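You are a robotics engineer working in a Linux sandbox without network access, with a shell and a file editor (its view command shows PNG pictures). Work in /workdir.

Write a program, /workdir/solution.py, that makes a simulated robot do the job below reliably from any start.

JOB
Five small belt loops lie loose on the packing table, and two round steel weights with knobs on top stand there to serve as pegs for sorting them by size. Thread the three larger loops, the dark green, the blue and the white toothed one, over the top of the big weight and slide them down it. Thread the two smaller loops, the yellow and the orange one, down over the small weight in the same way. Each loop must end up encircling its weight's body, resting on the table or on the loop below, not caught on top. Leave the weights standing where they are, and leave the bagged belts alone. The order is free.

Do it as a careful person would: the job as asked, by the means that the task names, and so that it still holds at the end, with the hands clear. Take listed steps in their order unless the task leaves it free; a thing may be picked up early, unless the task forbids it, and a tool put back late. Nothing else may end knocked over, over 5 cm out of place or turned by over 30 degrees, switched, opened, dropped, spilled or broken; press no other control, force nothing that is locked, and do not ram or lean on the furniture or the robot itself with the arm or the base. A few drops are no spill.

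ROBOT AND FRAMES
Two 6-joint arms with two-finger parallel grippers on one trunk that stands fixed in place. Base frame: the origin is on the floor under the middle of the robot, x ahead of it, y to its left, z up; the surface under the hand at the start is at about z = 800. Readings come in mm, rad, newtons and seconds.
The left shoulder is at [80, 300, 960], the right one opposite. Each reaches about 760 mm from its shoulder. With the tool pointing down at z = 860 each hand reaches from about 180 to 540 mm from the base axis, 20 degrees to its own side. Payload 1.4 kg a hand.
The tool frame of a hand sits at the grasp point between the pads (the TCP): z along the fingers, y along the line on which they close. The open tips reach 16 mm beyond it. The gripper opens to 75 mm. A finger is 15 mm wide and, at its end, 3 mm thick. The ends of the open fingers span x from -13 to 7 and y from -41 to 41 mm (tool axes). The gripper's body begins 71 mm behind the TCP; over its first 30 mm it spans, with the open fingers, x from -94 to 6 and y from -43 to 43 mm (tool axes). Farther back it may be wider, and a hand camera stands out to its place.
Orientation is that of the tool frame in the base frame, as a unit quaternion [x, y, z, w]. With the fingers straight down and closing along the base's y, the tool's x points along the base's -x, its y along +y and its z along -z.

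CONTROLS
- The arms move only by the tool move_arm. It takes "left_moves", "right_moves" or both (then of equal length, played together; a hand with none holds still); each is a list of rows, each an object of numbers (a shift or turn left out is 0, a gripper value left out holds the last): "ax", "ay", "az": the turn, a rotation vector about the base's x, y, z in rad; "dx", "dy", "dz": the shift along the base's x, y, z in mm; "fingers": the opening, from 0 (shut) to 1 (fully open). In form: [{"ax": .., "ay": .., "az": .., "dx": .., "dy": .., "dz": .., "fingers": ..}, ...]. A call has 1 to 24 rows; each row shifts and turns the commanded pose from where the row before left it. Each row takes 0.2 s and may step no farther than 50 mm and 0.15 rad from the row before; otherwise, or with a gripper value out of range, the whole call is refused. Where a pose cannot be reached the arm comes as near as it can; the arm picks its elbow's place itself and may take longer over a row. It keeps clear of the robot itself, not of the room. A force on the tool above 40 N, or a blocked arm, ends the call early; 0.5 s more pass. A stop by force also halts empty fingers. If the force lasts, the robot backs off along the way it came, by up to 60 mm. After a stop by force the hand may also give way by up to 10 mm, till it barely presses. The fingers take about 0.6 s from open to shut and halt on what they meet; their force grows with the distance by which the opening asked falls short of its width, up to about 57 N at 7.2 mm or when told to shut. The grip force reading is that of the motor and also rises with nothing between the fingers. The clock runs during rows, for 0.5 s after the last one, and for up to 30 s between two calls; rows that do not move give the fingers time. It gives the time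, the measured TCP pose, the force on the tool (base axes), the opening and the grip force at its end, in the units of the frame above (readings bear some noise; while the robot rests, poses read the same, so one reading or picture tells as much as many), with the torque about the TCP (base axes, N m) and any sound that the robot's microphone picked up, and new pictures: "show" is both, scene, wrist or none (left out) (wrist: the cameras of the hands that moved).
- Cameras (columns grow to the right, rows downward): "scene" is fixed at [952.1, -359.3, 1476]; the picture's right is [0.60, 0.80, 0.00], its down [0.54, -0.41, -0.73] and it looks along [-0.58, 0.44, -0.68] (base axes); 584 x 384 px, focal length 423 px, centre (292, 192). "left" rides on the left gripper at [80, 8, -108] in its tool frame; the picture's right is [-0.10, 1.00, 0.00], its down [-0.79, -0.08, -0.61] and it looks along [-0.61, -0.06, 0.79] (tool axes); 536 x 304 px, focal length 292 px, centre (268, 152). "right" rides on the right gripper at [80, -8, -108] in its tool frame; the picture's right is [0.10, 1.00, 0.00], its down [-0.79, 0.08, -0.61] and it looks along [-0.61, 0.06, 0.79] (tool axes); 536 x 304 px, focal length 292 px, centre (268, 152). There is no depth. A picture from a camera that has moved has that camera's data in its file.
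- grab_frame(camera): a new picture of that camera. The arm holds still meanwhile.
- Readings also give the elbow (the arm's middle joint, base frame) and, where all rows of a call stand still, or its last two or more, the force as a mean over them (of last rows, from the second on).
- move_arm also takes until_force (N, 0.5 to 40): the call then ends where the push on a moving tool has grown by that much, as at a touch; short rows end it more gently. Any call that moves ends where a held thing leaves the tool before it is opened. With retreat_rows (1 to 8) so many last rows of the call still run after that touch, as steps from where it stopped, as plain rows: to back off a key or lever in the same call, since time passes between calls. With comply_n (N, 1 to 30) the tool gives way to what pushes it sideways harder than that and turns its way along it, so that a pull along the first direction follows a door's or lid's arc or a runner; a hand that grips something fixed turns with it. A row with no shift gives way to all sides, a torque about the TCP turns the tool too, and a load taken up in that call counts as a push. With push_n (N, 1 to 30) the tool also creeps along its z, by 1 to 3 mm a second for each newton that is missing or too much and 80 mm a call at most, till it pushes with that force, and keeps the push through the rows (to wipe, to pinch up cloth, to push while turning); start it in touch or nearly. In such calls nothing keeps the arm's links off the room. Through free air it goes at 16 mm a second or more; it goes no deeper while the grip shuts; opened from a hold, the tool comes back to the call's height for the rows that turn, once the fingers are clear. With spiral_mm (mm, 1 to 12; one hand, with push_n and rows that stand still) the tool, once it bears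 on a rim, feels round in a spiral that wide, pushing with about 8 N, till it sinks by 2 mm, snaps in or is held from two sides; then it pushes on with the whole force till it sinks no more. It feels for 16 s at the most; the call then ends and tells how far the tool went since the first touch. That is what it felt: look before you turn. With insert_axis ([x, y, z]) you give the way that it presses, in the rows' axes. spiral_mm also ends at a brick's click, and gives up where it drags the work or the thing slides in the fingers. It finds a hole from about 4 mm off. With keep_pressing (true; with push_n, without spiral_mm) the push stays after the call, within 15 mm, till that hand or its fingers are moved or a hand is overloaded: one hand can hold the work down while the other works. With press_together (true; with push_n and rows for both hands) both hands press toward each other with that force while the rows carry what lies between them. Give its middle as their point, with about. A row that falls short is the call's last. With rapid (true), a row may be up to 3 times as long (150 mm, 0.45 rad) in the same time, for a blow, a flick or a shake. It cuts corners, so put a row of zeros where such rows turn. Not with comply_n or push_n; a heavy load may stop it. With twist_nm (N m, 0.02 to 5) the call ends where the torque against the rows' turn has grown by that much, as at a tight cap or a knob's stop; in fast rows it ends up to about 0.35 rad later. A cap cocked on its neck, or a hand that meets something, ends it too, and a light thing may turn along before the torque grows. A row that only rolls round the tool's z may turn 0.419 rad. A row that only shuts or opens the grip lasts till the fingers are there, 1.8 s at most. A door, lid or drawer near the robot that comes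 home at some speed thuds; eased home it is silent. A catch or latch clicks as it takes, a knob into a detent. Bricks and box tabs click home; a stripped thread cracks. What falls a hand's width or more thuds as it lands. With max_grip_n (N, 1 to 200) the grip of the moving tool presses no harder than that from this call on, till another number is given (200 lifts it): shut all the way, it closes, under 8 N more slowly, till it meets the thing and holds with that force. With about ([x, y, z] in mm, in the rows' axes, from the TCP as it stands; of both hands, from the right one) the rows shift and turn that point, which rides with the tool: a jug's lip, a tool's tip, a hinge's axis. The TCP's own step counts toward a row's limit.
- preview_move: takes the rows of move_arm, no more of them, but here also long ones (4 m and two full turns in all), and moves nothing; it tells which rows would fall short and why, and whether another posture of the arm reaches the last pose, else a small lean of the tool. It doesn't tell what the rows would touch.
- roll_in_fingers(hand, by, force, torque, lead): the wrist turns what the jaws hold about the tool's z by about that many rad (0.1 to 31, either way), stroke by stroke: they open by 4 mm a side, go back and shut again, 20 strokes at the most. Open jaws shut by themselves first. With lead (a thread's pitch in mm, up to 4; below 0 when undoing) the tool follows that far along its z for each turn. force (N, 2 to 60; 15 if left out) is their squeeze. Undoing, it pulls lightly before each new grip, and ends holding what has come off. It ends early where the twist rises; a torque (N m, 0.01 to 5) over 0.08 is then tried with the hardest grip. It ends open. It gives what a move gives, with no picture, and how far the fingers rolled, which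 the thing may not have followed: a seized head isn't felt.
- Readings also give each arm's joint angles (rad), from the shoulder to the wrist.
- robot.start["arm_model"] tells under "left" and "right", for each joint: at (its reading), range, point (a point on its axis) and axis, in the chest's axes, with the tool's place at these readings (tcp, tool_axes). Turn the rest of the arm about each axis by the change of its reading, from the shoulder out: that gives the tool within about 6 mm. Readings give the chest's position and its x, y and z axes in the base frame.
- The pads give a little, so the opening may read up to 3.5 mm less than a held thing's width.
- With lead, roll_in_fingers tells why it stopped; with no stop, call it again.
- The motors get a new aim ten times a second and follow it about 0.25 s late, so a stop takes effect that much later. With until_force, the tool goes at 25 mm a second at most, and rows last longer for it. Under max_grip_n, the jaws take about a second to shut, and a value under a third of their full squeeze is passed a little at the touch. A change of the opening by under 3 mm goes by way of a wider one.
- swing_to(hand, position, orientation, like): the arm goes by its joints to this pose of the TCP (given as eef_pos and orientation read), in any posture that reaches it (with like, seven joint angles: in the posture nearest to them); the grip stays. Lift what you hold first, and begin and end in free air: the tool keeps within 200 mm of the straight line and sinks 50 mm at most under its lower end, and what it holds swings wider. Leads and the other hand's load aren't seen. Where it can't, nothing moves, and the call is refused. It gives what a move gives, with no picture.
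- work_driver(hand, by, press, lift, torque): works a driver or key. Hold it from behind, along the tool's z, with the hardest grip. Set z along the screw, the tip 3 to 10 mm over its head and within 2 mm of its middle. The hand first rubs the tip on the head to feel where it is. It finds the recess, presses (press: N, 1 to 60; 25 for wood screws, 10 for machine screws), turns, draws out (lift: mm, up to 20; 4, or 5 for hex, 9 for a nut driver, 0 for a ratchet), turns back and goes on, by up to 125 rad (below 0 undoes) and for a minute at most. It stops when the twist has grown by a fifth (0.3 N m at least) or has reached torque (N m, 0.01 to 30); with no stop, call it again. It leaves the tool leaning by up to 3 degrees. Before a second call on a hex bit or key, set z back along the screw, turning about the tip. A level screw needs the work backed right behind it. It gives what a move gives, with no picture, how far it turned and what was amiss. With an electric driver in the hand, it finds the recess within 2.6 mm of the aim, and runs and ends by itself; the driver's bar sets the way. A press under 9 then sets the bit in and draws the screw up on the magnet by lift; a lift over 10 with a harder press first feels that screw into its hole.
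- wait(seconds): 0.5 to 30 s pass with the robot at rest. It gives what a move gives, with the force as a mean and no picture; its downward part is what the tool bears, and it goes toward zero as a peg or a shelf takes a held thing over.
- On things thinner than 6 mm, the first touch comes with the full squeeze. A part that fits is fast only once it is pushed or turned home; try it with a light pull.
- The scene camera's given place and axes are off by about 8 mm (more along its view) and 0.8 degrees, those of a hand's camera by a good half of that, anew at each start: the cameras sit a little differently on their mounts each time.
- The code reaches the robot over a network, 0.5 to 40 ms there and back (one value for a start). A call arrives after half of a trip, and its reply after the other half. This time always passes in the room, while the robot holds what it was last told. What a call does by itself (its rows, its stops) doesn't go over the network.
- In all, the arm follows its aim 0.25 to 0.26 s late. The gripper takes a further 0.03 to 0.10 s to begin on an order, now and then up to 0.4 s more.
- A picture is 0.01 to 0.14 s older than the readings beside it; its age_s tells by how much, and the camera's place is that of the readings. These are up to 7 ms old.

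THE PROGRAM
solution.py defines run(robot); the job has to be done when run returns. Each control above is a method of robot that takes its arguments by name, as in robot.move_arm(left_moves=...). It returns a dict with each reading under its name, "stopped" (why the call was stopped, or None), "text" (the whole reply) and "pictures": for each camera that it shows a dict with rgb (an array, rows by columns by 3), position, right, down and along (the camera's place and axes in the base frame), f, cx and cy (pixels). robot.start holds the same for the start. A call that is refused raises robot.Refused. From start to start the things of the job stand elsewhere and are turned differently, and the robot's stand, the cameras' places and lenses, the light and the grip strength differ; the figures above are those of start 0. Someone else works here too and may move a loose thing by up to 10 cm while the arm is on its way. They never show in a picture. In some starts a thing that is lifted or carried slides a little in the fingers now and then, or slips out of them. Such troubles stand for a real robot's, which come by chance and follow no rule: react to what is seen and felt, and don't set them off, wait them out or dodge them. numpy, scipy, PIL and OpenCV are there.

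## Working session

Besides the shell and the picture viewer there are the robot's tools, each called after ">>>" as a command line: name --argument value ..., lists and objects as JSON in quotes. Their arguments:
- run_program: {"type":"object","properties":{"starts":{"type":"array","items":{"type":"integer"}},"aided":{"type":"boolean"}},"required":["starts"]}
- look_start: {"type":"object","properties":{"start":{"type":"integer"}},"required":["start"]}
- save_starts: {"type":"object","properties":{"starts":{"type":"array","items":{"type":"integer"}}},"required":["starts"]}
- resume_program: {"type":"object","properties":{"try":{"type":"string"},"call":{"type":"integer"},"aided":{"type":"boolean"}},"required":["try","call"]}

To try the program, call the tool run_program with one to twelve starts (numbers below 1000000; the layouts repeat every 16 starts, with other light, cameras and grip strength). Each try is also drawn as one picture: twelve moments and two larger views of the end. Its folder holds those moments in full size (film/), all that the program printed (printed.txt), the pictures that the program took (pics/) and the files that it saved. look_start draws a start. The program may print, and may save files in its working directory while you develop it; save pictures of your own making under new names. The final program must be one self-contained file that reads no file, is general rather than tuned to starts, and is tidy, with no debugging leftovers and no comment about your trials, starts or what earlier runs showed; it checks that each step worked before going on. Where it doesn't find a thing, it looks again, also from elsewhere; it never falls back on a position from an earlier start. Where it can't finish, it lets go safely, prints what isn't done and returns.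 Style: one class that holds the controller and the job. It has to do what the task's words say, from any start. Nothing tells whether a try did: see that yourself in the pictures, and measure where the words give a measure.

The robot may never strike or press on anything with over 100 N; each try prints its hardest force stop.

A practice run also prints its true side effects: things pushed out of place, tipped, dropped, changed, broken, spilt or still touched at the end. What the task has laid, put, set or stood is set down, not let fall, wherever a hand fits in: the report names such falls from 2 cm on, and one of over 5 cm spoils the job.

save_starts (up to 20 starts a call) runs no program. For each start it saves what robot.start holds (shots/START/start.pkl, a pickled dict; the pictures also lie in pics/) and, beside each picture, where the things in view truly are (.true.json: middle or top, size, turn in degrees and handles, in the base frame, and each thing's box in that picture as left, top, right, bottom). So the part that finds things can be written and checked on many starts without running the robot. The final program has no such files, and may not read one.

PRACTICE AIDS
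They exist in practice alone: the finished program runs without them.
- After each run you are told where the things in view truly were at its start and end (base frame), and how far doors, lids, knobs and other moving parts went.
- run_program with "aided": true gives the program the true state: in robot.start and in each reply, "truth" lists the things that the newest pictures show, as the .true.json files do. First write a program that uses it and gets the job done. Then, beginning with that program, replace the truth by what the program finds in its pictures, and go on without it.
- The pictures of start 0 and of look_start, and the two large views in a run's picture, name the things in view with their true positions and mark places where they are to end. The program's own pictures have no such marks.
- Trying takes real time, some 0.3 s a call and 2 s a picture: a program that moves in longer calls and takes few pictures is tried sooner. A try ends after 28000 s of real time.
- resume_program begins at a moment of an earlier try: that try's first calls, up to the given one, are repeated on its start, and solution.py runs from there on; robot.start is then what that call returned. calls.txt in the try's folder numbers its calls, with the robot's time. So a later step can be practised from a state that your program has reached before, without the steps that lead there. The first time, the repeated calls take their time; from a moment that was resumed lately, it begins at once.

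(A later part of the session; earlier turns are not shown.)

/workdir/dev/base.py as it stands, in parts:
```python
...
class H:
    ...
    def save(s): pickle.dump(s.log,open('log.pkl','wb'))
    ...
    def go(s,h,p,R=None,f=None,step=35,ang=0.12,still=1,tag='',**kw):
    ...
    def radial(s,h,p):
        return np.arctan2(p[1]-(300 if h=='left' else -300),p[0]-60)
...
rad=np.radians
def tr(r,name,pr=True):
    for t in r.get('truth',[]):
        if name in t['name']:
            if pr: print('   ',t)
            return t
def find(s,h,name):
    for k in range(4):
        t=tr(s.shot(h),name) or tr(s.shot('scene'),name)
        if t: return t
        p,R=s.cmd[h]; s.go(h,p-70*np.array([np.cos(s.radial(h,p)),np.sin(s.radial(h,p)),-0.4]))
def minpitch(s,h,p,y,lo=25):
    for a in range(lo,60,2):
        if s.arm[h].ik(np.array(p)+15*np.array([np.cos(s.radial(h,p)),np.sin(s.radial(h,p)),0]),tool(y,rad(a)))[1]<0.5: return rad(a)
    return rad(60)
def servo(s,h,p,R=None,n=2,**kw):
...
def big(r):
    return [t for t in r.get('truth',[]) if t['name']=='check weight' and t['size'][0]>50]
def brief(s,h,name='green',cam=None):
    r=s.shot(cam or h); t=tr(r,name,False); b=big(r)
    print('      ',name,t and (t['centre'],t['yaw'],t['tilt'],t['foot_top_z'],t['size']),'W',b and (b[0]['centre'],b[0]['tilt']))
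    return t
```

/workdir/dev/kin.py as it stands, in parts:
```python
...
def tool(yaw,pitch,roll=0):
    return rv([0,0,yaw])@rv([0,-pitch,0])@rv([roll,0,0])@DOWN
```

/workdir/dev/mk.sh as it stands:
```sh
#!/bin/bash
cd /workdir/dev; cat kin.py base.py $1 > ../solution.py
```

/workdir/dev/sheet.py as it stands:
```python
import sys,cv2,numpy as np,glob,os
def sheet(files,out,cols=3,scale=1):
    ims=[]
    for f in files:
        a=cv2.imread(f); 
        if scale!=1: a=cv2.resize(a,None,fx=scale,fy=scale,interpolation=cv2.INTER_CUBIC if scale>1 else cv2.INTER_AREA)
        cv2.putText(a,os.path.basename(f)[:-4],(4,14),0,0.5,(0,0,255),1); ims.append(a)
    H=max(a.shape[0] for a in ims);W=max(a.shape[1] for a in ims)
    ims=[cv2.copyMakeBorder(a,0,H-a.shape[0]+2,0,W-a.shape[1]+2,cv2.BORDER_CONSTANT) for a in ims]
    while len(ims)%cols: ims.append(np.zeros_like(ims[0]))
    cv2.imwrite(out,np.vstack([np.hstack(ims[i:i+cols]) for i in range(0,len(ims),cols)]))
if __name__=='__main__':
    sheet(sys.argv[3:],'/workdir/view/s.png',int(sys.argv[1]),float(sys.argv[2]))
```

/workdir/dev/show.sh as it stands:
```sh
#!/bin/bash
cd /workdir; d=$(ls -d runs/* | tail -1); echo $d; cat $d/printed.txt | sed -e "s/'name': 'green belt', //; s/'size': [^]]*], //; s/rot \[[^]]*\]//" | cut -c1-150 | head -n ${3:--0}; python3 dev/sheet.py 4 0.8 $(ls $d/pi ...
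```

>>> run_program --starts '[8]' --aided true

```text
start 8: the program ran to its end; ended at 64 s after 56 calls; force stops 0; side effects: check weight was pushed out of place; picture: runs/011_start8/film.png
truly, at the start (base frame, mm): 60 mm flat belt middle [355.0, 78.0, 806.0], turned -78.0 degrees; check weight middle [449.0, 201.0, 819.0], turned 158.0 degrees; 54 mm flat belt middle [350.0, 309.0, 804.0], turned 123.0 degrees; 90 mm timing belt middle [326.0, -44.0, 808.0], turned 122.0 degrees; check weight middle [466.0, -48.0, 833.0], turned -63.0 degrees; 90 mm flat belt middle [400.0, -160.0, 808.0], turned 90.0 degrees; green belt middle [541.0, -226.0, 806.0], turned 143.0 degrees; packing list middle [740.0, 330.0, 800.0], its own corners [[686.0, 213.0, 800.0], [868.0, 318.0, 801.0], [794.0, 447.0, 800.0], [612.0, 342.0, 800.0]], 100% lying open; bag of belts middle [701.0, -512.0, 890.0], turned 93.0 degrees
truly, at the end (base frame, mm): 60 mm flat belt middle [355.0, 78.0, 806.0], turned -78.0 degrees; check weight middle [449.0, 201.0, 819.0], turned 158.0 degrees; 54 mm flat belt middle [350.0, 309.0, 804.0], turned 123.0 degrees; 90 mm timing belt middle [326.0, -44.0, 808.0], turned 122.0 degrees; check weight middle [538.0, -205.0, 833.0], turned -9.0 degrees; 90 mm flat belt middle [400.0, -160.0, 808.0], turned 90.0 degrees; green belt middle [551.0, -262.0, 806.0], turned 158.0 degrees; bag of belts middle [701.0, -512.0, 890.0], turned 93.0 degrees; packing list middle [740.0, 330.0, 800.0], its own corners [[686.0, 213.0, 800.0], [868.0, 318.0, 801.0], [794.0, 447.0, 800.0], [612.0, 342.0, 800.0]], 100% lying open
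0, 813.0], [83.0, 49.0, 13.0]) W ([466.0, -48.0, 833.0], 0)
 right t 41.7 aim [318.5 305.8 867. ] err [  69.3 -173.    -8.1] rot [-0.5  0.7  0.2] F [5.1, 4.8, 0.4] op 45.6 0.1 
       green ([538.0, -226.0, 806.0], 147.0, 0, [800.0, 813.0], [83.0, 49.0, 13.0]) W ([466.0, -48.0, 833.0], 0)
 right t 43.6 aim [318.5 305.8 853. ] err [  68.9 -173.4   -9.3] rot [-0.7  0.8  0.2] F [5.5, 6.6, -0.2] op 45.6 0.1 
       green ([538.0, -226.0, 806.0], 147.0, 0, [800.0, 813.0], [83.0, 49.0, 13.0]) W ([466.0, -48.0, 833.0], 0)
 right t 45.4 aim [318.5 305.8 853. ] err [  68.9 -173.6  -10.2] rot [-0.7  0.9  0.2] F [4.1, 4.6, 0.2] op 67.5 0.0 
       green ([538.0, -226.0, 806.0], 147.0, 0, [800.0, 813.0], [83.0, 49.0, 13.0]) W ([466.0, -48.0, 833.0], 0)
 right t 47.3 aim [318.5 305.8 903. ] err [  70.2 -172.4   -3.7] rot [ 0.7 -0.1  0.1] F [-1.5, -2.5, 0.5] op 67.5 0.0 
       green ([538.0, -226.0, 806.0], 147.0, 0, [800.0, 813.0], [83.0, 49.0, 13.0]) W ([466.0, -48.0, 833.0], 0)
 right t 49.0 aim [318.5 305.8 903. ] err [  70.1 -172.    -2.8] rot [ 0.4 -0.2  0.2] F [-0.8, -2.6, 0.9] op 42.5 0.1 
press
 right t 51.4 aim [318.5 305.8 876. ] err [  67.6 -174.6  -15.9] rot [-0.8  0.7  0.1] F [4.2, 5.6, -0.5] op 42.5 0.1 
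       green ([538.0, -226.0, 806.0], 147.0, 0, [800.0, 813.0], [83.0, 49.0, 13.0]) W ([466.0, -48.0, 833.0], 0)
 right t 53.7 aim [318.5 305.8 849. ] err [  67.  -175.2  -17.9] rot [-0.8  0.8  0.1] F [4.6, 5.5, -0.1] op 42.5 0.0 
       green ([538.0, -226.0, 806.0], 147.0, 0, [800.0, 813.0], [83.0, 49.0, 13.0]) W ([466.0, -48.0, 833.0], 0)
 right t 56.0 aim [318.5 305.8 822. ] err [  68.  -174.    -1.9] rot [-0.1  0.2  0.1] F [6.5, 7.7, 4.3] op 42.5 0.1 
       green ([538.0, -226.0, 806.0], 147.0, 0, [800.0, 813.0], [83.0, 49.0, 13.0]) W ([466.0, -48.0, 833.0], 0)
 right t 58.4 aim [318.5 305.8 795. ] err [  67.7 -173.8   23.7] rot [ 0.4 -0.1  0.2] F [-0.7, -1.5, 10.6] op 42.1 0.0 
       green ([538.0, -226.0, 806.0], 147.0, 0, [800.0, 813.0], [83.0, 49.0, 13.0]) W ([466.0, -48.0, 833.0], 0)
 right t 60.7 aim [318.5 305.8 768. ] err [  67.8 -173.6   49.1] rot [ 0.7 -0.5  0.3] F [-4.7, -6.6, 18.3] op 42.1 0.0 
       green ([538.0, -226.0, 806.0], 147.0, 0, [800.0, 813.0], [83.0, 49.0, 13.0]) W ([466.0, -48.0, 833.0], 0)
 right t 63.9 aim [462.5 -50.2 915. ] err [  67.7 -170.7   -8.7] rot [ 0.7 -0.1 -0.1] F [-1.0, -0.7, -0.9] op 42.5 0.1 
       green ([551.0, -262.0, 806.0], 158.0, 0, [800.0, 813.0], [83.0, 49.0, 13.0]) W ([538.0, -205.0, 833.0], 0)
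```

```bash
cd /workdir; dev/show.sh 24 right 36
```

```text
runs/011_start8
 right t 1.1 aim [ 400. -300.  950.] err [-2.7 -0.9 -4.7]  F [0.3, -0.7, -1.8] op 74.9 0.1 
    {'centre': [541.0, -226.0, 806.0], 'yaw': 143.0, 'tilt': 0, 'foot_top_z': [800.0, 813.0]}
long axis squeeze
 right t 4.7 aim [ 551.8 -211.7  860. ] err [-1.9 -3.   3.9]  F [-6.3, -1.0, -0.4] op 74.9 0.1 
    {'centre': [541.0, -226.0, 806.0], 'yaw': 143.0, 'tilt': 0, 'foot_top_z': [800.0, 813.0]}
 right t 5.6 aim [ 551.8 -211.7  840. ] err [ 3.2 -2.1  7.7]  F [0.5, 0.5, 2.2] op 74.9 0.0 
 right t 6.7 aim [ 548.5 -209.6  832.3] err [ 2.9 -1.7  4.2]  F [5.3, -0.2, 2.1] op 74.9 0.0 
 right t 7.8 aim [ 548.9 -210.   835.8] err [ 2.1 -1.6  0.3]  F [1.5, 0.0, 0.9] op 74.9 0.1 
 right t 9.4 aim [ 548.9 -210.   814.8] err [ 4.  -2.1  7.9]  F [0.6, -0.1, 2.1] op 74.9 0.2 
       green ([541.0, -226.0, 806.0], 143.0, 0, [800.0, 813.0], [83.0, 49.0, 13.0]) W ([466.0, -48.0, 833.0], 0)
 right t 11.1 aim [ 548.9 -210.   814.8] err [ 4.4 -2.1  6.8]  F [1.0, -0.4, 1.1] op 67.9 0.2 
       green ([541.0, -226.0, 806.0], 143.0, 0, [800.0, 813.0], [83.0, 49.0, 13.0]) W ([466.0, -48.0, 833.0], 0)
 right t 12.8 aim [ 548.9 -210.   814.8] err [ 4.4 -2.2  6.5]  F [-3.9, 0.2, 1.2] op 60.1 0.1 
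       green ([538.0, -228.0, 806.0], 141.0, 0, [800.0, 813.0], [83.0, 49.0, 13.0]) W ([466.0, -48.0, 833.0], 0)
 right t 14.6 aim [ 548.9 -210.   814.8] err [ 4.8 -1.4  6.3]  F [-3.4, 0.3, 0.9] op 52.6 0.1 
       green ([535.0, -228.0, 806.0], 142.0, 0, [800.0, 813.0], [83.0, 49.0, 13.0]) W ([466.0, -48.0, 833.0], 0)
 right t 16.3 aim [ 548.9 -210.   814.8] err [ 4.9 -1.   6.3]  F [-2.2, -0.2, 0.4] op 37.8 0.0 
       green ([534.0, -230.0, 806.0], 142.0, 0, [800.0, 813.0], [83.0, 49.0, 13.0]) W ([466.0, -48.0, 833.0], 0)
 right t 18.1 aim [ 548.9 -210.   814.8] err [ 4.9 -1.1  6.3]  F [-1.8, 0.5, 1.0] op 74.9 0.1 
 right t 19.2 aim [ 551.8 -211.7  860. ] err [-0.5 -0.7 -8.1]  F [-0.8, 0.3, -1.9] op 74.9 0.1 
    {'centre': [534.0, -230.0, 806.0], 'yaw': 142.0, 'tilt': 0, 'foot_top_z': [800.0, 813.0]}
outside grip
 right t 23.8 aim [ 530.8 -227.5  860. ] err [ 0.1 -0.6  0.2]  F [-2.7, -1.5, -1.8] op 74.9 0.1 
    {'centre': [534.0, -230.0, 806.0], 'yaw': 142.0, 'tilt': 0, 'foot_top_z': [800.0, 813.0]}
 right t 24.7 aim [ 530.8 -227.5  840. ] err [ 3.1 -0.5  9.2]  F [-0.4, 0.2, 1.7] op 74.9 0.1 
 right t 25.8 aim [ 527.6 -226.9  830.8] err [ 1.9 -1.1  6.7]  F [-0.7, -0.2, 1.6] op 74.9 0.1 
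 right t 26.9 aim [ 528.9 -226.4  833.3] err [ 0.1 -0.3  4.1]  F [-5.3, -1.9, 1.0] op 74.9 0.0 
 right t 28.4 aim [ 528.9 -226.4  812.3] err [ 1.6 -0.6  4.8]  F [1.7, 0.8, 1.8] op 74.9 0.0 
 right t 30.4 aim [ 528.9 -226.4  812.3] err [-1.5 -3.7  4.1]  F [-0.6, -0.8, 2.7] op 45.6 0.7 
       green ([531.0, -233.0, 806.0], 140.0, 0, [800.0, 813.0], [83.0, 49.0, 13.0]) W ([466.0, -48.0, 833.0], 0)
 right t 31.7 aim [ 530.8 -227.5  910. ] err [ -2.6  -3.5 -11.2]  F [-0.2, 0.5, -2.1] op 45.6 0.5 
 right t 34.8 aim [462.5 -50.2 895. ] err [-1.4 -1.2  3.2]  F [-4.3, -3.0, 0.2] op 45.6 0.1 
       green ([538.0, -226.0, 806.0], 147.0, 0, [800.0, 813.0], [83.0, 49.0, 13.0]) W ([466.0, -48.0, 833.0], 0)
 right t 37.0 aim [390.5 127.8 895. ] err [ 0.6 -0.9  4.3]  F [-2.2, -4.1, 0.3] op 45.6 0.1 
       green ([538.0, -226.0, 806.0], 147.0, 0, [800.0, 813.0], [83.0, 49.0, 13.0]) W ([466.0, -48.0, 833.0], 0)
 right t 37.8 aim [318.5 305.8 895. ] err [  70.4 -172.2    4.3]  F [-3.3, -4.5, 0.4] op 45.6 0.1 
```

View /workdir/view/s.png

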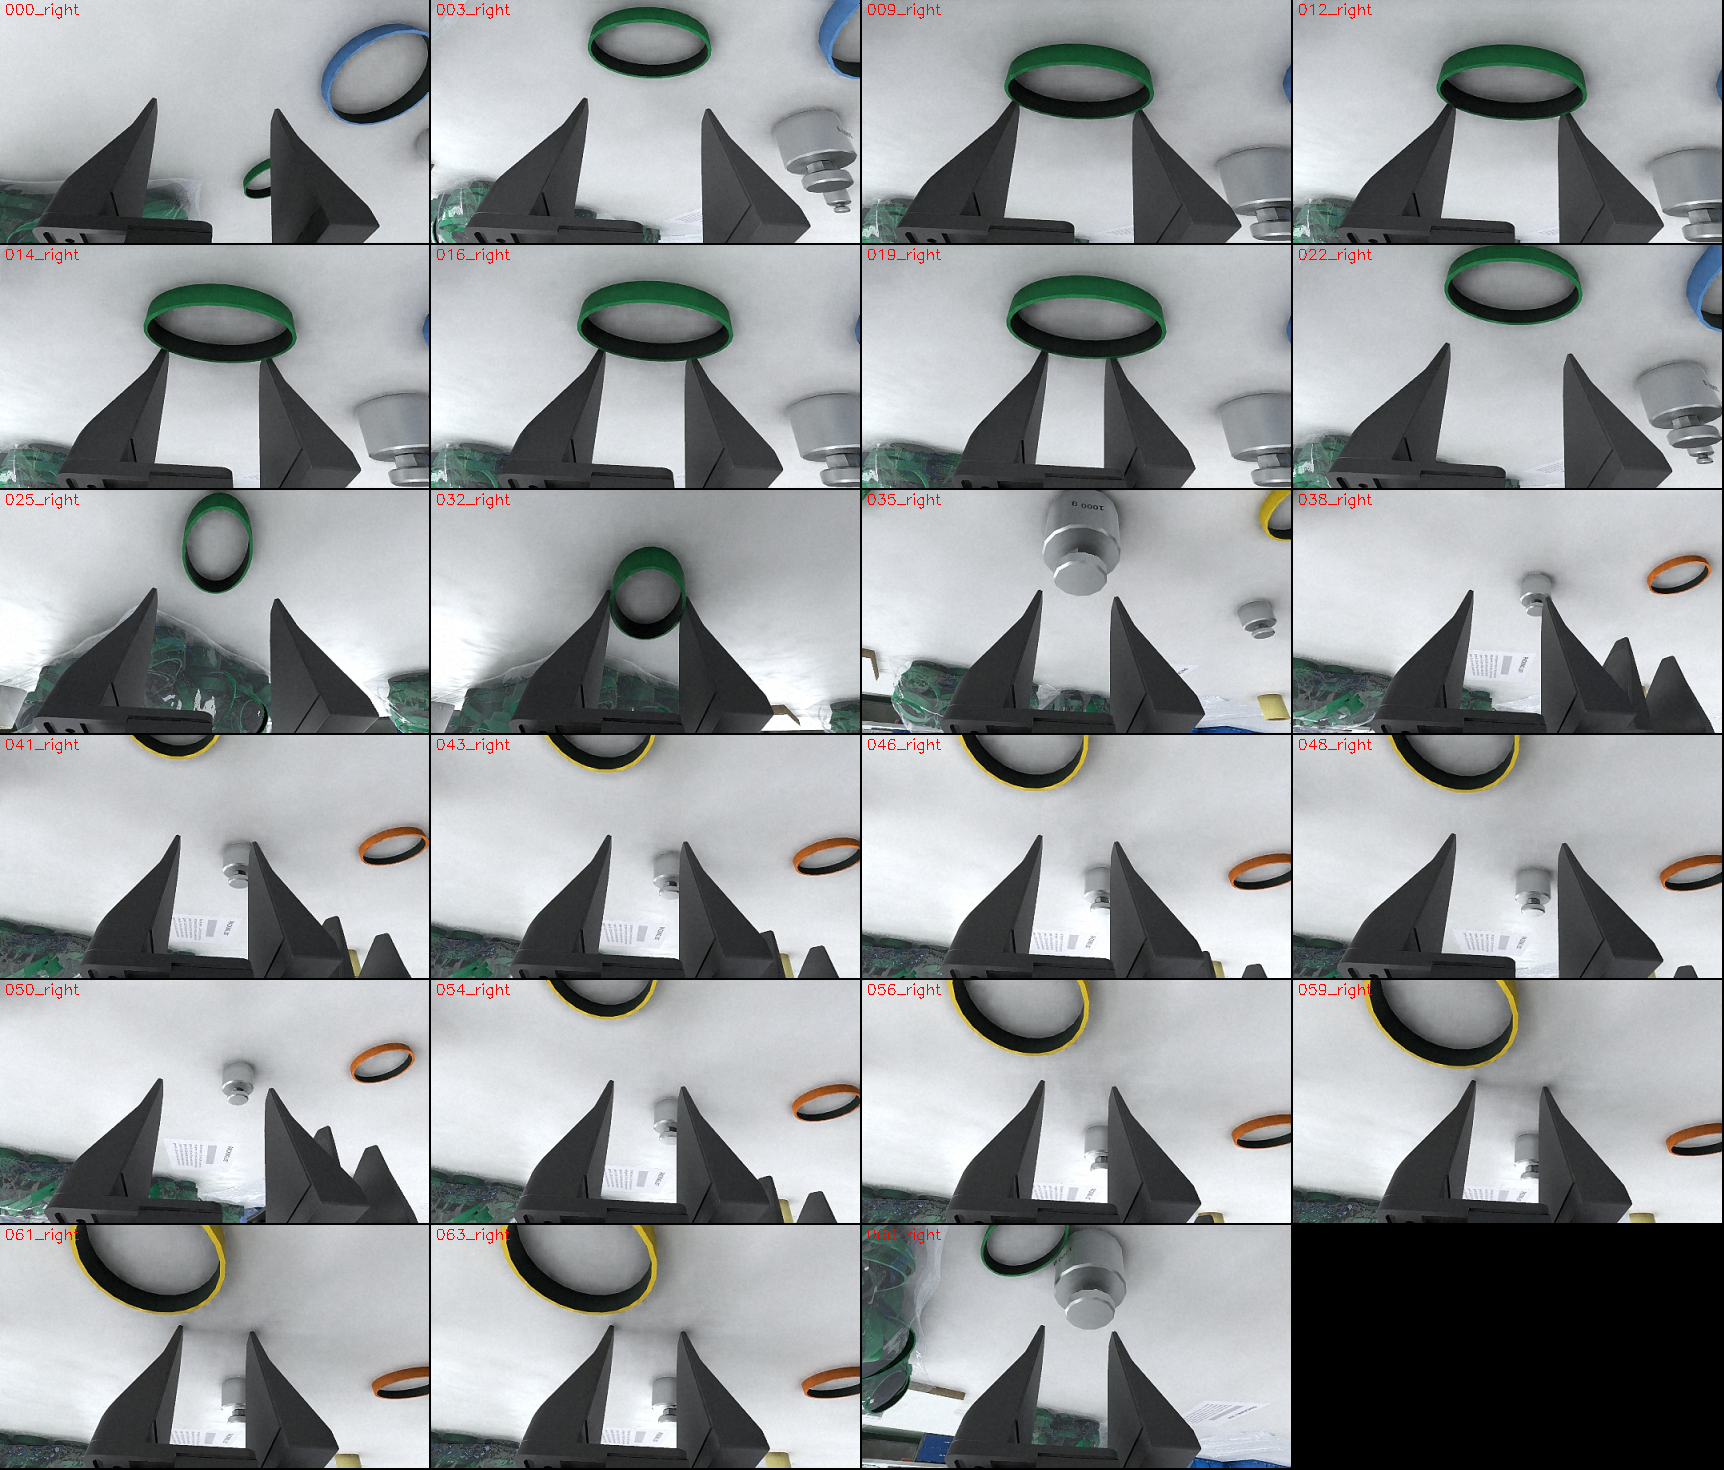

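```bash
cd /workdir/dev; cat > e8.py <<'E'
def run(robot):
    s=H(robot); h='right'
    s.go(h,[400,-300,950],tool(0,0))
    t=tr(robot.start,'green'); W=np.array(big(robot.start)[0]['centre'])*[1,1,0]
    yw=s.radial(h,W)
    for k in range(4):
        c=np.array(t['centre'])*[1,1,0]; y=rad((t['yaw']+90+90)%180-90)
        R=tool(y,rad(20))
        g=c-R[:,2]*[1,1,0]*12-R[:,1]*40
        s.go(h,g+[0,0,860],R,still=6,f=0.3)
        t=find(s,h,'green')
        if np.hypot(*(np.array(t['centre'])-c)[:2])<2: break
    servo(s,h,g+[0,0,840],R)
    s.go(h,s.cmd[h][0]-[0,0,21],R,step=8,still=2)
    s.go(h,s.cmd[h][0],R,f=0,still=5); brief(s,h)
    s.go(h,g+[0,0,910],R)
    R=tool(yw,rad(20))
    p=W-R[:,2]*[1,1,0]*12-R[:,1]*40+[0,0,895]
    s.go(h,p,R,still=2)
    for k in range(3):
        t=brief(s,h); e=(W-t['centre'])*[1,1,0]
        if np.linalg.norm(e)>30: return
        s.go(h,s.cmd[h][0]+e,R,still=2)
    for k in range(4):
        s.go(h,s.cmd[h][0]-[0,0,11],R,still=3,step=4); t=brief(s,h)
    s.go(h,s.cmd[h][0]+[0,0,8],R,f=0.14,still=4); brief(s,h)
    s.go(h,s.cmd[h][0]+[0,0,50],R,still=2,step=8); t=brief(s,h)
    s.save()
E
./mk.sh e8.py
```

```text
(no output)
```

>>> run_program --starts '[8]' --aided true

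```text
start 8: the program ran to its end; ended at 15 s after 14 calls; force stops 0; side effects: none; picture: runs/012_start8/film.png
truly, at the start (base frame, mm): 60 mm flat belt middle [355.0, 78.0, 806.0], turned -78.0 degrees; check weight middle [449.0, 201.0, 819.0], turned 158.0 degrees; 54 mm flat belt middle [350.0, 309.0, 804.0], turned 123.0 degrees; 90 mm timing belt middle [326.0, -44.0, 808.0], turned 122.0 degrees; check weight middle [466.0, -48.0, 833.0], turned -63.0 degrees; 90 mm flat belt middle [400.0, -160.0, 808.0], turned 90.0 degrees; green belt middle [541.0, -226.0, 806.0], turned 143.0 degrees; packing list middle [740.0, 330.0, 800.0], its own corners [[686.0, 213.0, 800.0], [868.0, 318.0, 801.0], [794.0, 447.0, 800.0], [612.0, 342.0, 800.0]], 100% lying open; bag of belts middle [701.0, -512.0, 890.0], turned 93.0 degrees
truly, at the end (base frame, mm): 60 mm flat belt middle [355.0, 78.0, 806.0], turned -78.0 degrees; check weight middle [449.0, 201.0, 819.0], turned 158.0 degrees; 54 mm flat belt middle [350.0, 309.0, 804.0], turned 123.0 degrees; 90 mm timing belt middle [326.0, -44.0, 808.0], turned 122.0 degrees; check weight middle [466.0, -48.0, 833.0], turned -63.0 degrees; 90 mm flat belt middle [400.0, -160.0, 808.0], turned 90.0 degrees; green belt middle [614.0, -170.0, 806.0], turned 142.0 degrees; packing list middle [740.0, 330.0, 800.0], its own corners [[686.0, 213.0, 800.0], [868.0, 318.0, 801.0], [794.0, 447.0, 800.0], [612.0, 342.0, 800.0]], 100% lying open
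 right t 1.1 aim [ 400. -300.  950.] err [-3.3 -0.9 -5.2] rot [0.2 1.3 0.1] F [-0.1, -0.7, -2.1] op 74.9 0.1 
    {'name': 'green belt', 'centre': [541.0, -226.0, 806.0], 'size': [83.0, 49.0, 13.0], 'yaw': 143.0, 'tilt': 0, 'foot_top_z': [800.0, 813.0]}
 right t 4.7 aim [ 570.5 -253.4  860. ] err [-0.4 -2.4  3.8] rot [-0.4 -0.2 -0.5] F [-6.1, -0.4, -0.7] op 22.6 0.1 
    {'name': 'green belt', 'centre': [614.0, -170.0, 806.0], 'size': [83.0, 49.0, 13.0], 'yaw': 142.0, 'tilt': 0, 'foot_top_z': [800.0, 813.0]}
 right t 5.6 aim [ 643.  -197.9  860. ] err [-42.1 -33.5   5.3] rot [ 0.2 -0.5  0.8] F [-3.3, 0.1, 1.3] op 22.6 0.0 
    {'name': 'green belt', 'centre': [614.0, -170.0, 806.0], 'size': [83.0, 49.0, 13.0], 'yaw': 142.0, 'tilt': 0, 'foot_top_z': [800.0, 813.0]}
 right t 6.5 aim [ 643.  -197.9  840. ] err [-46.1 -33.7 -11.2] rot [-0.1  1.4  0.8] F [7.0, -0.1, -1.0] op 22.6 0.0 
 right t 7.3 aim [ 689.1 -164.1  851.2] err [-81.4 -62.4  -4. ] rot [ 0.3 -0.9  0.8] F [-2.4, -1.1, 1.5] op 22.6 0.1 
 right t 8.0 aim [ 724.4 -135.5  844. ] err [-117.3  -90.4    1.2] rot [ 0.2 -0.7  0.8] F [-0.9, -0.9, 1.2] op 22.6 0.1 
 right t 9.5 aim [ 724.4 -135.5  823. ] err [-119.5  -89.2   -5.3] rot [0.2 0.1 0.9] F [6.7, 0.3, 2.5] op 22.6 0.0 
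 right t 11.4 aim [ 724.4 -135.5  823. ] err [-119.2  -89.2   -5.3] rot [ 0.1 -0.1  0.5] F [7.0, 0.4, 0.8] op 0.0 44.5 
       green ([614.0, -170.0, 806.0], 142.0, 0, [800.0, 813.0], [83.0, 49.0, 13.0]) W ([466.0, -48.0, 833.0], 0)
 right t 13.0 aim [ 643.  -197.9  910. ] err [-119.5  -87.    -7.9] rot [-0.5  0.   0.4] F [5.2, 0.8, 0.4] op 0.0 44.6 
 right t 15.1 aim [483.6 -84.2 895. ] err [-114.9  -86.8   -5.8] rot [-0.1  0.4  1.1] F [3.1, 0.4, -0.5] op 0.0 44.4 
       green ([614.0, -170.0, 806.0], 142.0, 0, [800.0, 813.0], [83.0, 49.0, 13.0]) W ([466.0, -48.0, 833.0], 0)
```

```bash
cd /workdir; dev/show.sh 12 right 1; tail -1 $(ls -d runs/* | tail -1)/calls.txt
```

```text
runs/012_start8
 right t 1.1 aim [ 400. -300.  950.] err [-3.3 -0.9 -5.2]  F [-0.1, -0.7, -2.1] op 74.9 0.1 
14 15.1 s grab_frame
```

View /workdir/view/s.png

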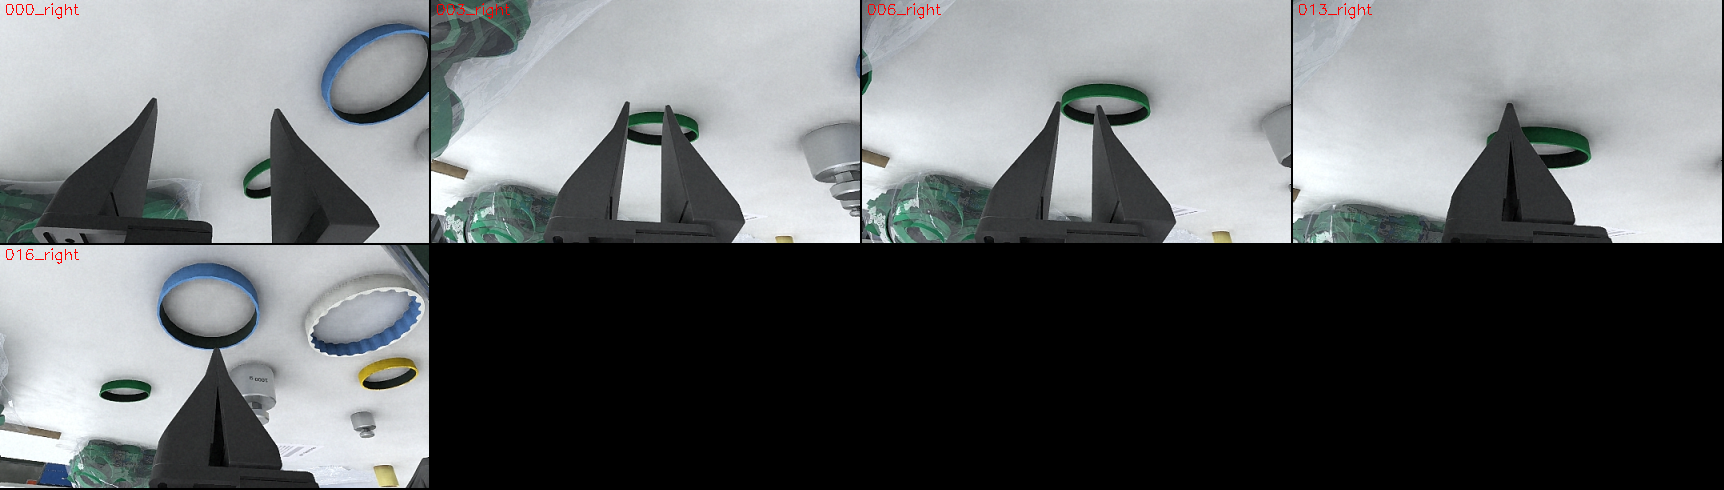

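```bash
cd /workdir/dev; python3 - <<'E'
s=open('e8.py').read()
s=s.replace("""        R=tool(y,rad(20))
        g=c""","""        P=minpitch(s,h,c+[0,0,880]+40*np.array([np.sin(y),-np.cos(y),0]),y,20); R=tool(y,P)
        g=c""").replace("R=tool(yw,rad(20))","R=tool(yw,P)").replace("s.go(h,g+[0,0,910],R)","s.go(h,g+[-25,0,910],R)")
open('e8.py','w').write(s)
E
./mk.sh e8.py
```

```text
(no output)
```

>>> run_program --starts '[8]' --aided true

```text
start 8: the program ran to its end; ended at 29 s after 29 calls; force stops 0; side effects: none; picture: runs/013_start8/film.png
truly, at the start (base frame, mm): 60 mm flat belt middle [355.0, 78.0, 806.0], turned -78.0 degrees; check weight middle [449.0, 201.0, 819.0], turned 158.0 degrees; 54 mm flat belt middle [350.0, 309.0, 804.0], turned 123.0 degrees; 90 mm timing belt middle [326.0, -44.0, 808.0], turned 122.0 degrees; check weight middle [466.0, -48.0, 833.0], turned -63.0 degrees; 90 mm flat belt middle [400.0, -160.0, 808.0], turned 90.0 degrees; green belt middle [541.0, -226.0, 806.0], turned 143.0 degrees; packing list middle [740.0, 330.0, 800.0], its own corners [[686.0, 213.0, 800.0], [868.0, 318.0, 801.0], [794.0, 447.0, 800.0], [612.0, 342.0, 800.0]], 100% lying open; bag of belts middle [701.0, -512.0, 890.0], turned 93.0 degrees
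truly, at the end (base frame, mm): check weight middle [449.0, 201.0, 819.0], turned 158.0 degrees; 54 mm flat belt middle [350.0, 309.0, 804.0], turned 123.0 degrees; 90 mm timing belt middle [326.0, -44.0, 808.0], turned 122.0 degrees; check weight middle [466.0, -48.0, 833.0], turned -63.0 degrees; 90 mm flat belt middle [400.0, -160.0, 808.0], turned 90.0 degrees; green belt middle [467.0, -49.0, 850.0], turned 121.0 degrees; packing list middle [740.0, 330.0, 800.0], its own corners [[686.0, 213.0, 800.0], [868.0, 318.0, 801.0], [794.0, 447.0, 800.0], [612.0, 342.0, 800.0]], 100% lying open
-0.4, 1.4] op 22.6 0.1 
 right t 11.3 aim [ 567.9 -250.8  810.5] err [ 3.  -3.1  8.3] rot [-0.1 -0.6 -0.3] F [0.3, 0.0, 3.5] op 7.8 57.8 
       green ([542.0, -229.0, 812.0], 144.0, 10, [798.0, 827.0], [83.0, 49.0, 13.0]) W ([466.0, -48.0, 833.0], 0)
 right t 12.7 aim [ 545.5 -253.4  910. ] err [ 1.2 -2.7 -9.3] rot [-0.3  1.  -0.3] F [0.3, 0.1, -1.3] op 7.8 58.0 
 right t 14.8 aim [483.6 -84.2 895. ] err [-2.8  0.7  0.9] rot [-0.1  0.4  0.4] F [-2.6, -1.7, -0.4] op 7.8 58.1 
       green ([464.0, -49.0, 889.0], 123.0, 10, [874.0, 904.0], [83.0, 49.0, 13.0]) W ([466.0, -48.0, 833.0], 0)
 right t 15.9 aim [485.6 -83.2 895. ] err [-1.4  0.7  3.2] rot [ 0.1 -0.1  0.3] F [-5.5, -2.7, -1.7] op 7.8 57.9 
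       green ([467.0, -48.0, 891.0], 123.0, 10, [876.0, 906.0], [83.0, 49.0, 13.0]) W ([466.0, -48.0, 833.0], 0)
 right t 17.1 aim [484.6 -83.2 895. ] err [-0.5  0.8  3.3] rot [ 0.1 -0.1  0.3] F [-1.8, -1.4, -0.1] op 7.8 58.2 
       green ([467.0, -48.0, 891.0], 123.0, 10, [876.0, 906.0], [83.0, 49.0, 13.0]) W ([466.0, -48.0, 833.0], 0)
 right t 18.2 aim [483.6 -83.2 895. ] err [0.3 1.2 3.3] rot [ 0.1 -0.1  0.3] F [1.9, 0.3, 1.2] op 7.8 58.1 
 right t 19.9 aim [483.6 -83.2 884. ] err [0.3 1.8 6.6] rot [ 0.4 -0.4  0.3] F [0.9, 0.1, 1.3] op 7.8 58.0 
       green ([467.0, -47.0, 884.0], 123.0, 10, [869.0, 898.0], [83.0, 49.0, 13.0]) W ([466.0, -48.0, 833.0], 0)
 right t 21.6 aim [483.6 -83.2 873. ] err [-0.   1.3  8.3] rot [ 0.4 -0.6  0.3] F [2.1, 0.6, 3.2] op 7.8 58.0 
       green ([467.0, -48.0, 875.0], 124.0, 10, [860.0, 889.0], [83.0, 49.0, 13.0]) W ([466.0, -48.0, 833.0], 0)
 right t 23.4 aim [483.6 -83.2 862. ] err [-1.   0.7  5.9] rot [ 0.2 -0.4  0.3] F [-1.4, -0.3, 0.3] op 7.8 57.8 
       green ([466.0, -48.0, 861.0], 123.0, 10, [846.0, 876.0], [83.0, 49.0, 13.0]) W ([466.0, -48.0, 833.0], 0)
 right t 25.2 aim [483.6 -83.2 851. ] err [ 0.5  1.7 11.6] rot [ 0.4 -0.6  0.3] F [6.0, 2.7, 6.0] op 7.8 57.8 
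       green ([467.0, -47.0, 856.0], 124.0, 10, [841.0, 871.0], [83.0, 49.0, 13.0]) W ([466.0, -48.0, 833.0], 0)
 right t 26.8 aim [483.6 -83.2 859. ] err [-0.6  0.5  3.4] rot [ 0.2 -0.4  0.3] F [-2.6, -0.7, 0.0] op 10.5 0.1 
       green ([468.0, -48.0, 852.0], 122.0, 3, [843.0, 861.0], [83.0, 49.0, 13.0]) W ([466.0, -48.0, 833.0], 0)
 right t 29.1 aim [483.6 -83.2 909. ] err [-2.8 -0.1 -9.9] rot [-0.4  1.1  0.1] F [0.5, 0.3, -2.0] op 10.5 0.1 
       green ([467.0, -49.0, 850.0], 121.0, 0, [844.0, 857.0], [83.0, 49.0, 13.0]) W ([466.0, -48.0, 833.0], 0)
```

```bash
cd /workdir; dev/show.sh 12 right 1; tail -1 $(ls -d runs/* | tail -1)/calls.txt
```

```text
runs/013_start8
 right t 1.1 aim [ 400. -300.  950.] err [-3.3 -0.9 -5.2]  F [-0.1, -0.7, -2.1] op 74.9 0.1 
29 29.1 s grab_frame
```

View /workdir/view/s.png

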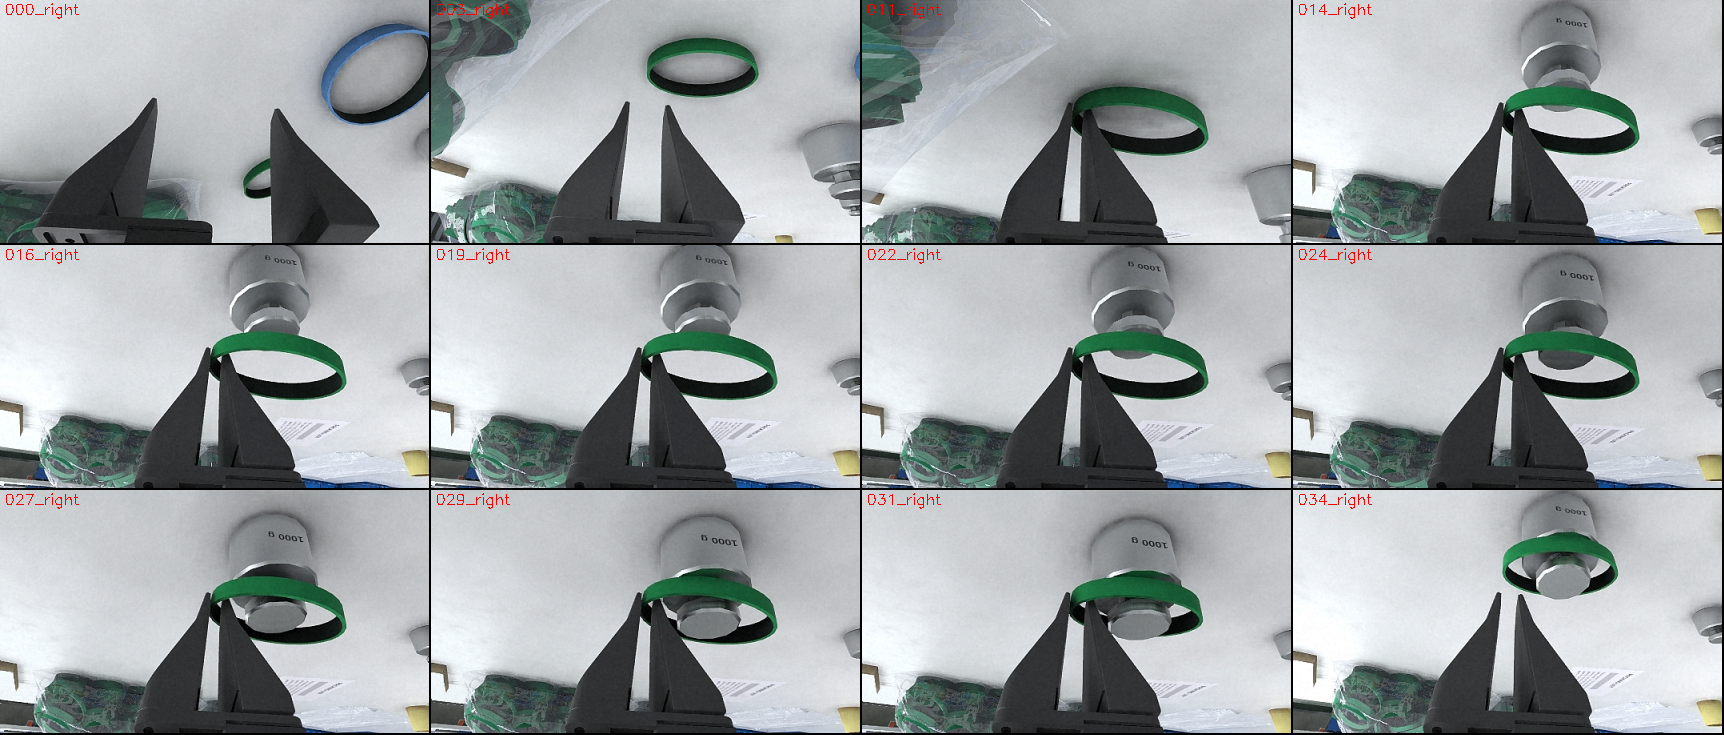

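```bash
cd /workdir/dev; cat > e9.py <<'E'
def run(robot):
    s=H(robot); h='right'
    W=np.array([466,-48,0.]); t=brief(s,h)
    y=rad(31); R=tool(y,rad(20)); fw=np.array([np.cos(y),np.sin(y),0])
    g=W-fw*32
    s.go(h,g+[0,0,900],R,f=1,still=3)
    servo(s,h,g+[0,0,880],R)
    s.go(h,s.cmd[h][0]-[0,0,22],R,still=2,step=6); brief(s,h)
    for k in range(3):
        s.go(h,s.cmd[h][0]+fw*9,R,still=2,step=4); brief(s,h)
    for f in (0.93,0.86,0.8):
        s.go(h,s.cmd[h][0],R,f=f,still=4); brief(s,h)
    s.go(h,s.cmd[h][0],R,f=1,still=4)
    s.go(h,s.cmd[h][0]+[0,0,50]-fw*10,R,still=2,step=8); t=brief(s,h)
    c=np.array(t['centre'])*[1,1,0]
    y=rad((t['yaw']+90)%180-90); R=tool(y,rad(15))
    g=c-R[:,2]*[1,1,0]*14
    s.go(h,g+[0,0,905],R,f=0.58,still=3)
    servo(s,h,g+[0,0,890],R); brief(s,h)
    print('press')
    for k in range(4):
        s.go(h,s.cmd[h][0]-[0,0,27],R,still=3,step=5); t=brief(s,h)
    s.go(h,s.cmd[h][0]+[0,0,130],R,still=1); brief(s,h)
    s.save()
E
./mk.sh e9.py
```

```text
(no output)
```

>>> resume_program --try "013_start8" --call 28 --aided true

```text
start 8: the program ran to its end; ended at 65 s after 36 calls; force stops 0; side effects: none; picture: runs/014_start8/film.png
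truly, at the start (base frame, mm): 60 mm flat belt middle [355.0, 78.0, 806.0], turned -78.0 degrees; check weight middle [449.0, 201.0, 819.0], turned 158.0 degrees; 54 mm flat belt middle [350.0, 309.0, 804.0], turned 123.0 degrees; 90 mm timing belt middle [326.0, -44.0, 808.0], turned 122.0 degrees; check weight middle [466.0, -48.0, 833.0], turned -63.0 degrees; 90 mm flat belt middle [400.0, -160.0, 808.0], turned 90.0 degrees; green belt middle [541.0, -226.0, 806.0], turned 143.0 degrees; packing list middle [740.0, 330.0, 800.0], its own corners [[686.0, 213.0, 800.0], [868.0, 318.0, 801.0], [794.0, 447.0, 800.0], [612.0, 342.0, 800.0]], 100% lying open; bag of belts middle [701.0, -512.0, 890.0], turned 93.0 degrees
truly, at the end (base frame, mm): check weight middle [449.0, 201.0, 819.0], turned 158.0 degrees; 54 mm flat belt middle [350.0, 309.0, 804.0], turned 123.0 degrees; 90 mm timing belt middle [326.0, -44.0, 808.0], turned 122.0 degrees; check weight middle [471.0, -46.0, 833.0], turned -65.0 degrees; 90 mm flat belt middle [400.0, -160.0, 808.0], turned 90.0 degrees; green belt middle [475.0, -45.0, 850.0], turned 123.0 degrees; packing list middle [740.0, 330.0, 800.0], its own corners [[686.0, 213.0, 800.0], [868.0, 318.0, 801.0], [794.0, 447.0, 800.0], [612.0, 342.0, 800.0]], 100% lying open
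2] F [-2.2, -1.6, 2.8] op 67.1 31.9 
       green ([471.0, -46.0, 850.0], 122.0, 1, [843.0, 857.0], [83.0, 49.0, 13.0]) W ([468.0, -47.0, 833.0], 0)
 right t 43.6 aim [459.  -50.5 847.6] err [-13.8  -7.4  14.9] rot [-0.6  2.3  0.2] F [0.2, -0.6, 0.5] op 59.7 0.1 stopped in row 2 (right hand): the held thing left the tool; the commanded pose is now the measured one
       green ([475.0, -45.0, 850.0], 123.0, 1, [843.0, 857.0], [83.0, 49.0, 13.0]) W ([471.0, -46.0, 833.0], 0)
 right t 45.1 aim [445.2 -57.9 862.5] err [ 1.5 -0.2 -6.7] rot [-0.5  0.4 -0.1] F [5.5, 1.5, -0.8] op 74.5 0.1 
 right t 47.5 aim [436.6 -63.1 912.5] err [ 2.1 -0.6 -9.8] rot [-0.4  0.3 -0.1] F [0.0, -0.3, -1.6] op 74.5 0.0 
       green ([475.0, -45.0, 850.0], 123.0, 1, [843.0, 857.0], [83.0, 49.0, 13.0]) W ([471.0, -46.0, 833.0], 0)
 right t 51.2 aim [473. -42. 905.] err [2.8 0.6 2.2] rot [-0.3 -0.6  0.4] F [-6.7, -5.3, -2.2] op 43.7 0.0 
 right t 52.1 aim [473. -42. 890.] err [ 2.   1.  -2.1] rot [-0.8  0.   0.4] F [2.0, 1.5, 0.5] op 43.7 0.0 
 right t 53.2 aim [471.1 -42.9 892.1] err [ 1.6  0.3 -7.8] rot [-1.3  0.5  0.3] F [-2.1, -2.0, -1.1] op 43.7 0.1 
 right t 54.4 aim [471.4 -42.3 897.8] err [ 2.3  0.7 -4.3] rot [-1.   0.1  0.3] F [-1.9, -1.7, -2.1] op 43.7 0.1 
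       green ([475.0, -45.0, 850.0], 123.0, 1, [843.0, 857.0], [83.0, 49.0, 13.0]) W ([471.0, -46.0, 833.0], 0)
press
 right t 56.7 aim [471.4 -42.3 870.8] err [ 2.7  0.6 13.1] rot [-0.1 -1.   0.2] F [4.0, 3.4, 6.2] op 43.7 0.6 
       green ([475.0, -45.0, 850.0], 123.0, 1, [843.0, 857.0], [83.0, 49.0, 13.0]) W ([471.0, -46.0, 833.0], 0)
 right t 59.0 aim [471.4 -42.3 843.8] err [ 2.6  0.9 38.7] rot [ 0.2 -1.7  0.3] F [4.1, 3.6, 15.0] op 43.7 0.9 
       green ([475.0, -45.0, 850.0], 123.0, 1, [843.0, 857.0], [83.0, 49.0, 13.0]) W ([471.0, -46.0, 833.0], 0)
 right t 61.4 aim [471.4 -42.3 816.8] err [ 2.6  0.6 64.8] rot [ 1.  -2.8  0.8] F [-1.8, -0.5, 20.0] op 43.7 1.1 
       green ([475.0, -45.0, 850.0], 123.0, 1, [843.0, 857.0], [83.0, 49.0, 13.0]) W ([471.0, -46.0, 833.0], 0)
 right t 63.7 aim [471.4 -42.3 789.8] err [ 2.   0.8 90.1] rot [ 1.1 -2.9  1.4] F [-3.8, -2.5, 29.6] op 44.1 1.3 
       green ([475.0, -45.0, 850.0], 123.0, 1, [843.0, 857.0], [83.0, 49.0, 13.0]) W ([471.0, -46.0, 833.0], 0)
 right t 65.3 aim [471.4 -42.3 919.8] err [ 0.9 -0.7 -8.2] rot [-0.7  0.1  0.5] F [1.6, 1.3, 1.1] op 43.7 0.1 
       green ([475.0, -45.0, 850.0], 123.0, 1, [843.0, 857.0], [83.0, 49.0, 13.0]) W ([471.0, -46.0, 833.0], 0)
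```

```bash
cd /workdir; dev/show.sh 16 right 22
```

```text
runs/014_start8
       green ([467.0, -49.0, 850.0], 121.0, 0, [844.0, 857.0], [83.0, 49.0, 13.0]) W ([466.0, -48.0, 833.0], 0)
 right t 30.6 aim [438.6 -64.5 900. ] err [ 1.3 -2.   2.6]  F [5.0, 2.6, 1.5] op 74.9 0.1 
 right t 31.6 aim [438.6 -64.5 880. ] err [ 2.7 -0.1 10.4]  F [1.3, -0.8, 1.4] op 74.9 0.1 
 right t 32.7 aim [435.8 -64.4 869.6] err [ 2.6 -0.9 11.2]  F [2.8, 0.0, 1.8] op 74.9 0.0 
 right t 34.4 aim [435.8 -64.4 847.6] err [ 3.9  1.3 16.2]  F [0.1, -0.6, 2.1] op 74.9 0.1 
       green ([467.0, -49.0, 850.0], 121.0, 0, [844.0, 857.0], [83.0, 49.0, 13.0]) W ([466.0, -48.0, 833.0], 0)
 right t 36.0 aim [443.6 -59.7 847.6] err [ 2.3  0.4 12.7]  F [-5.2, -3.5, 0.4] op 74.9 0.1 
       green ([467.0, -49.0, 850.0], 121.0, 0, [844.0, 857.0], [83.0, 49.0, 13.0]) W ([466.0, -48.0, 833.0], 0)
 right t 37.5 aim [451.3 -55.1 847.6] err [ 0.5 -0.8 12.9]  F [-4.7, -1.6, -0.7] op 74.9 0.0 
       green ([468.0, -48.0, 850.0], 120.0, 0, [844.0, 857.0], [83.0, 49.0, 13.0]) W ([466.0, -48.0, 833.0], 0)
 right t 39.0 aim [459.  -50.5 847.6] err [-6.7 -5.2 13.2]  F [-6.3, -3.5, 0.8] op 74.9 0.0 
       green ([468.0, -48.0, 850.0], 120.0, 0, [844.0, 857.0], [83.0, 49.0, 13.0]) W ([466.0, -48.0, 833.0], 0)
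 right t 40.6 aim [459.  -50.5 847.6] err [-7.  -5.1 13.8]  F [-5.2, -2.5, 2.7] op 69.8 0.1 
       green ([471.0, -46.0, 850.0], 122.0, 1, [843.0, 857.0], [83.0, 49.0, 13.0]) W ([467.0, -47.0, 833.0], 0)
 right t 42.5 aim [459.  -50.5 847.6] err [-6.7 -5.6 13.8]  F [-2.2, -1.6, 2.8] op 67.1 31.9 
       green ([471.0, -46.0, 850.0], 122.0, 1, [843.0, 857.0], [83.0, 49.0, 13.0]) W ([468.0, -47.0, 833.0], 0)
 right t 43.6 aim [459.  -50.5 847.6] err [-13.8  -7.4  14.9]  F [0.2, -0.6, 0.5] op 59.7 0.1 stopped in row 2 (right hand): the held thing left the t
       green ([475.0, -45.0, 850.0], 123.0, 1, [843.0, 857.0], [83.0, 49.0, 13.0]) W ([471.0, -46.0, 833.0], 0)
 right t 45.1 aim [445.2 -57.9 862.5] err [ 1.5 -0.2 -6.7]  F [5.5, 1.5, -0.8] op 74.5 0.1 
 right t 47.5 aim [436.6 -63.1 912.5] err [ 2.1 -0.6 -9.8]  F [0.0, -0.3, -1.6] op 74.5 0.0 
       green ([475.0, -45.0, 850.0], 123.0, 1, [843.0, 857.0], [83.0, 49.0, 13.0]) W ([471.0, -46.0, 833.0], 0)
 right t 51.2 aim [473. -42. 905.] err [2.8 0.6 2.2]  F [-6.7, -5.3, -2.2] op 43.7 0.0 
```

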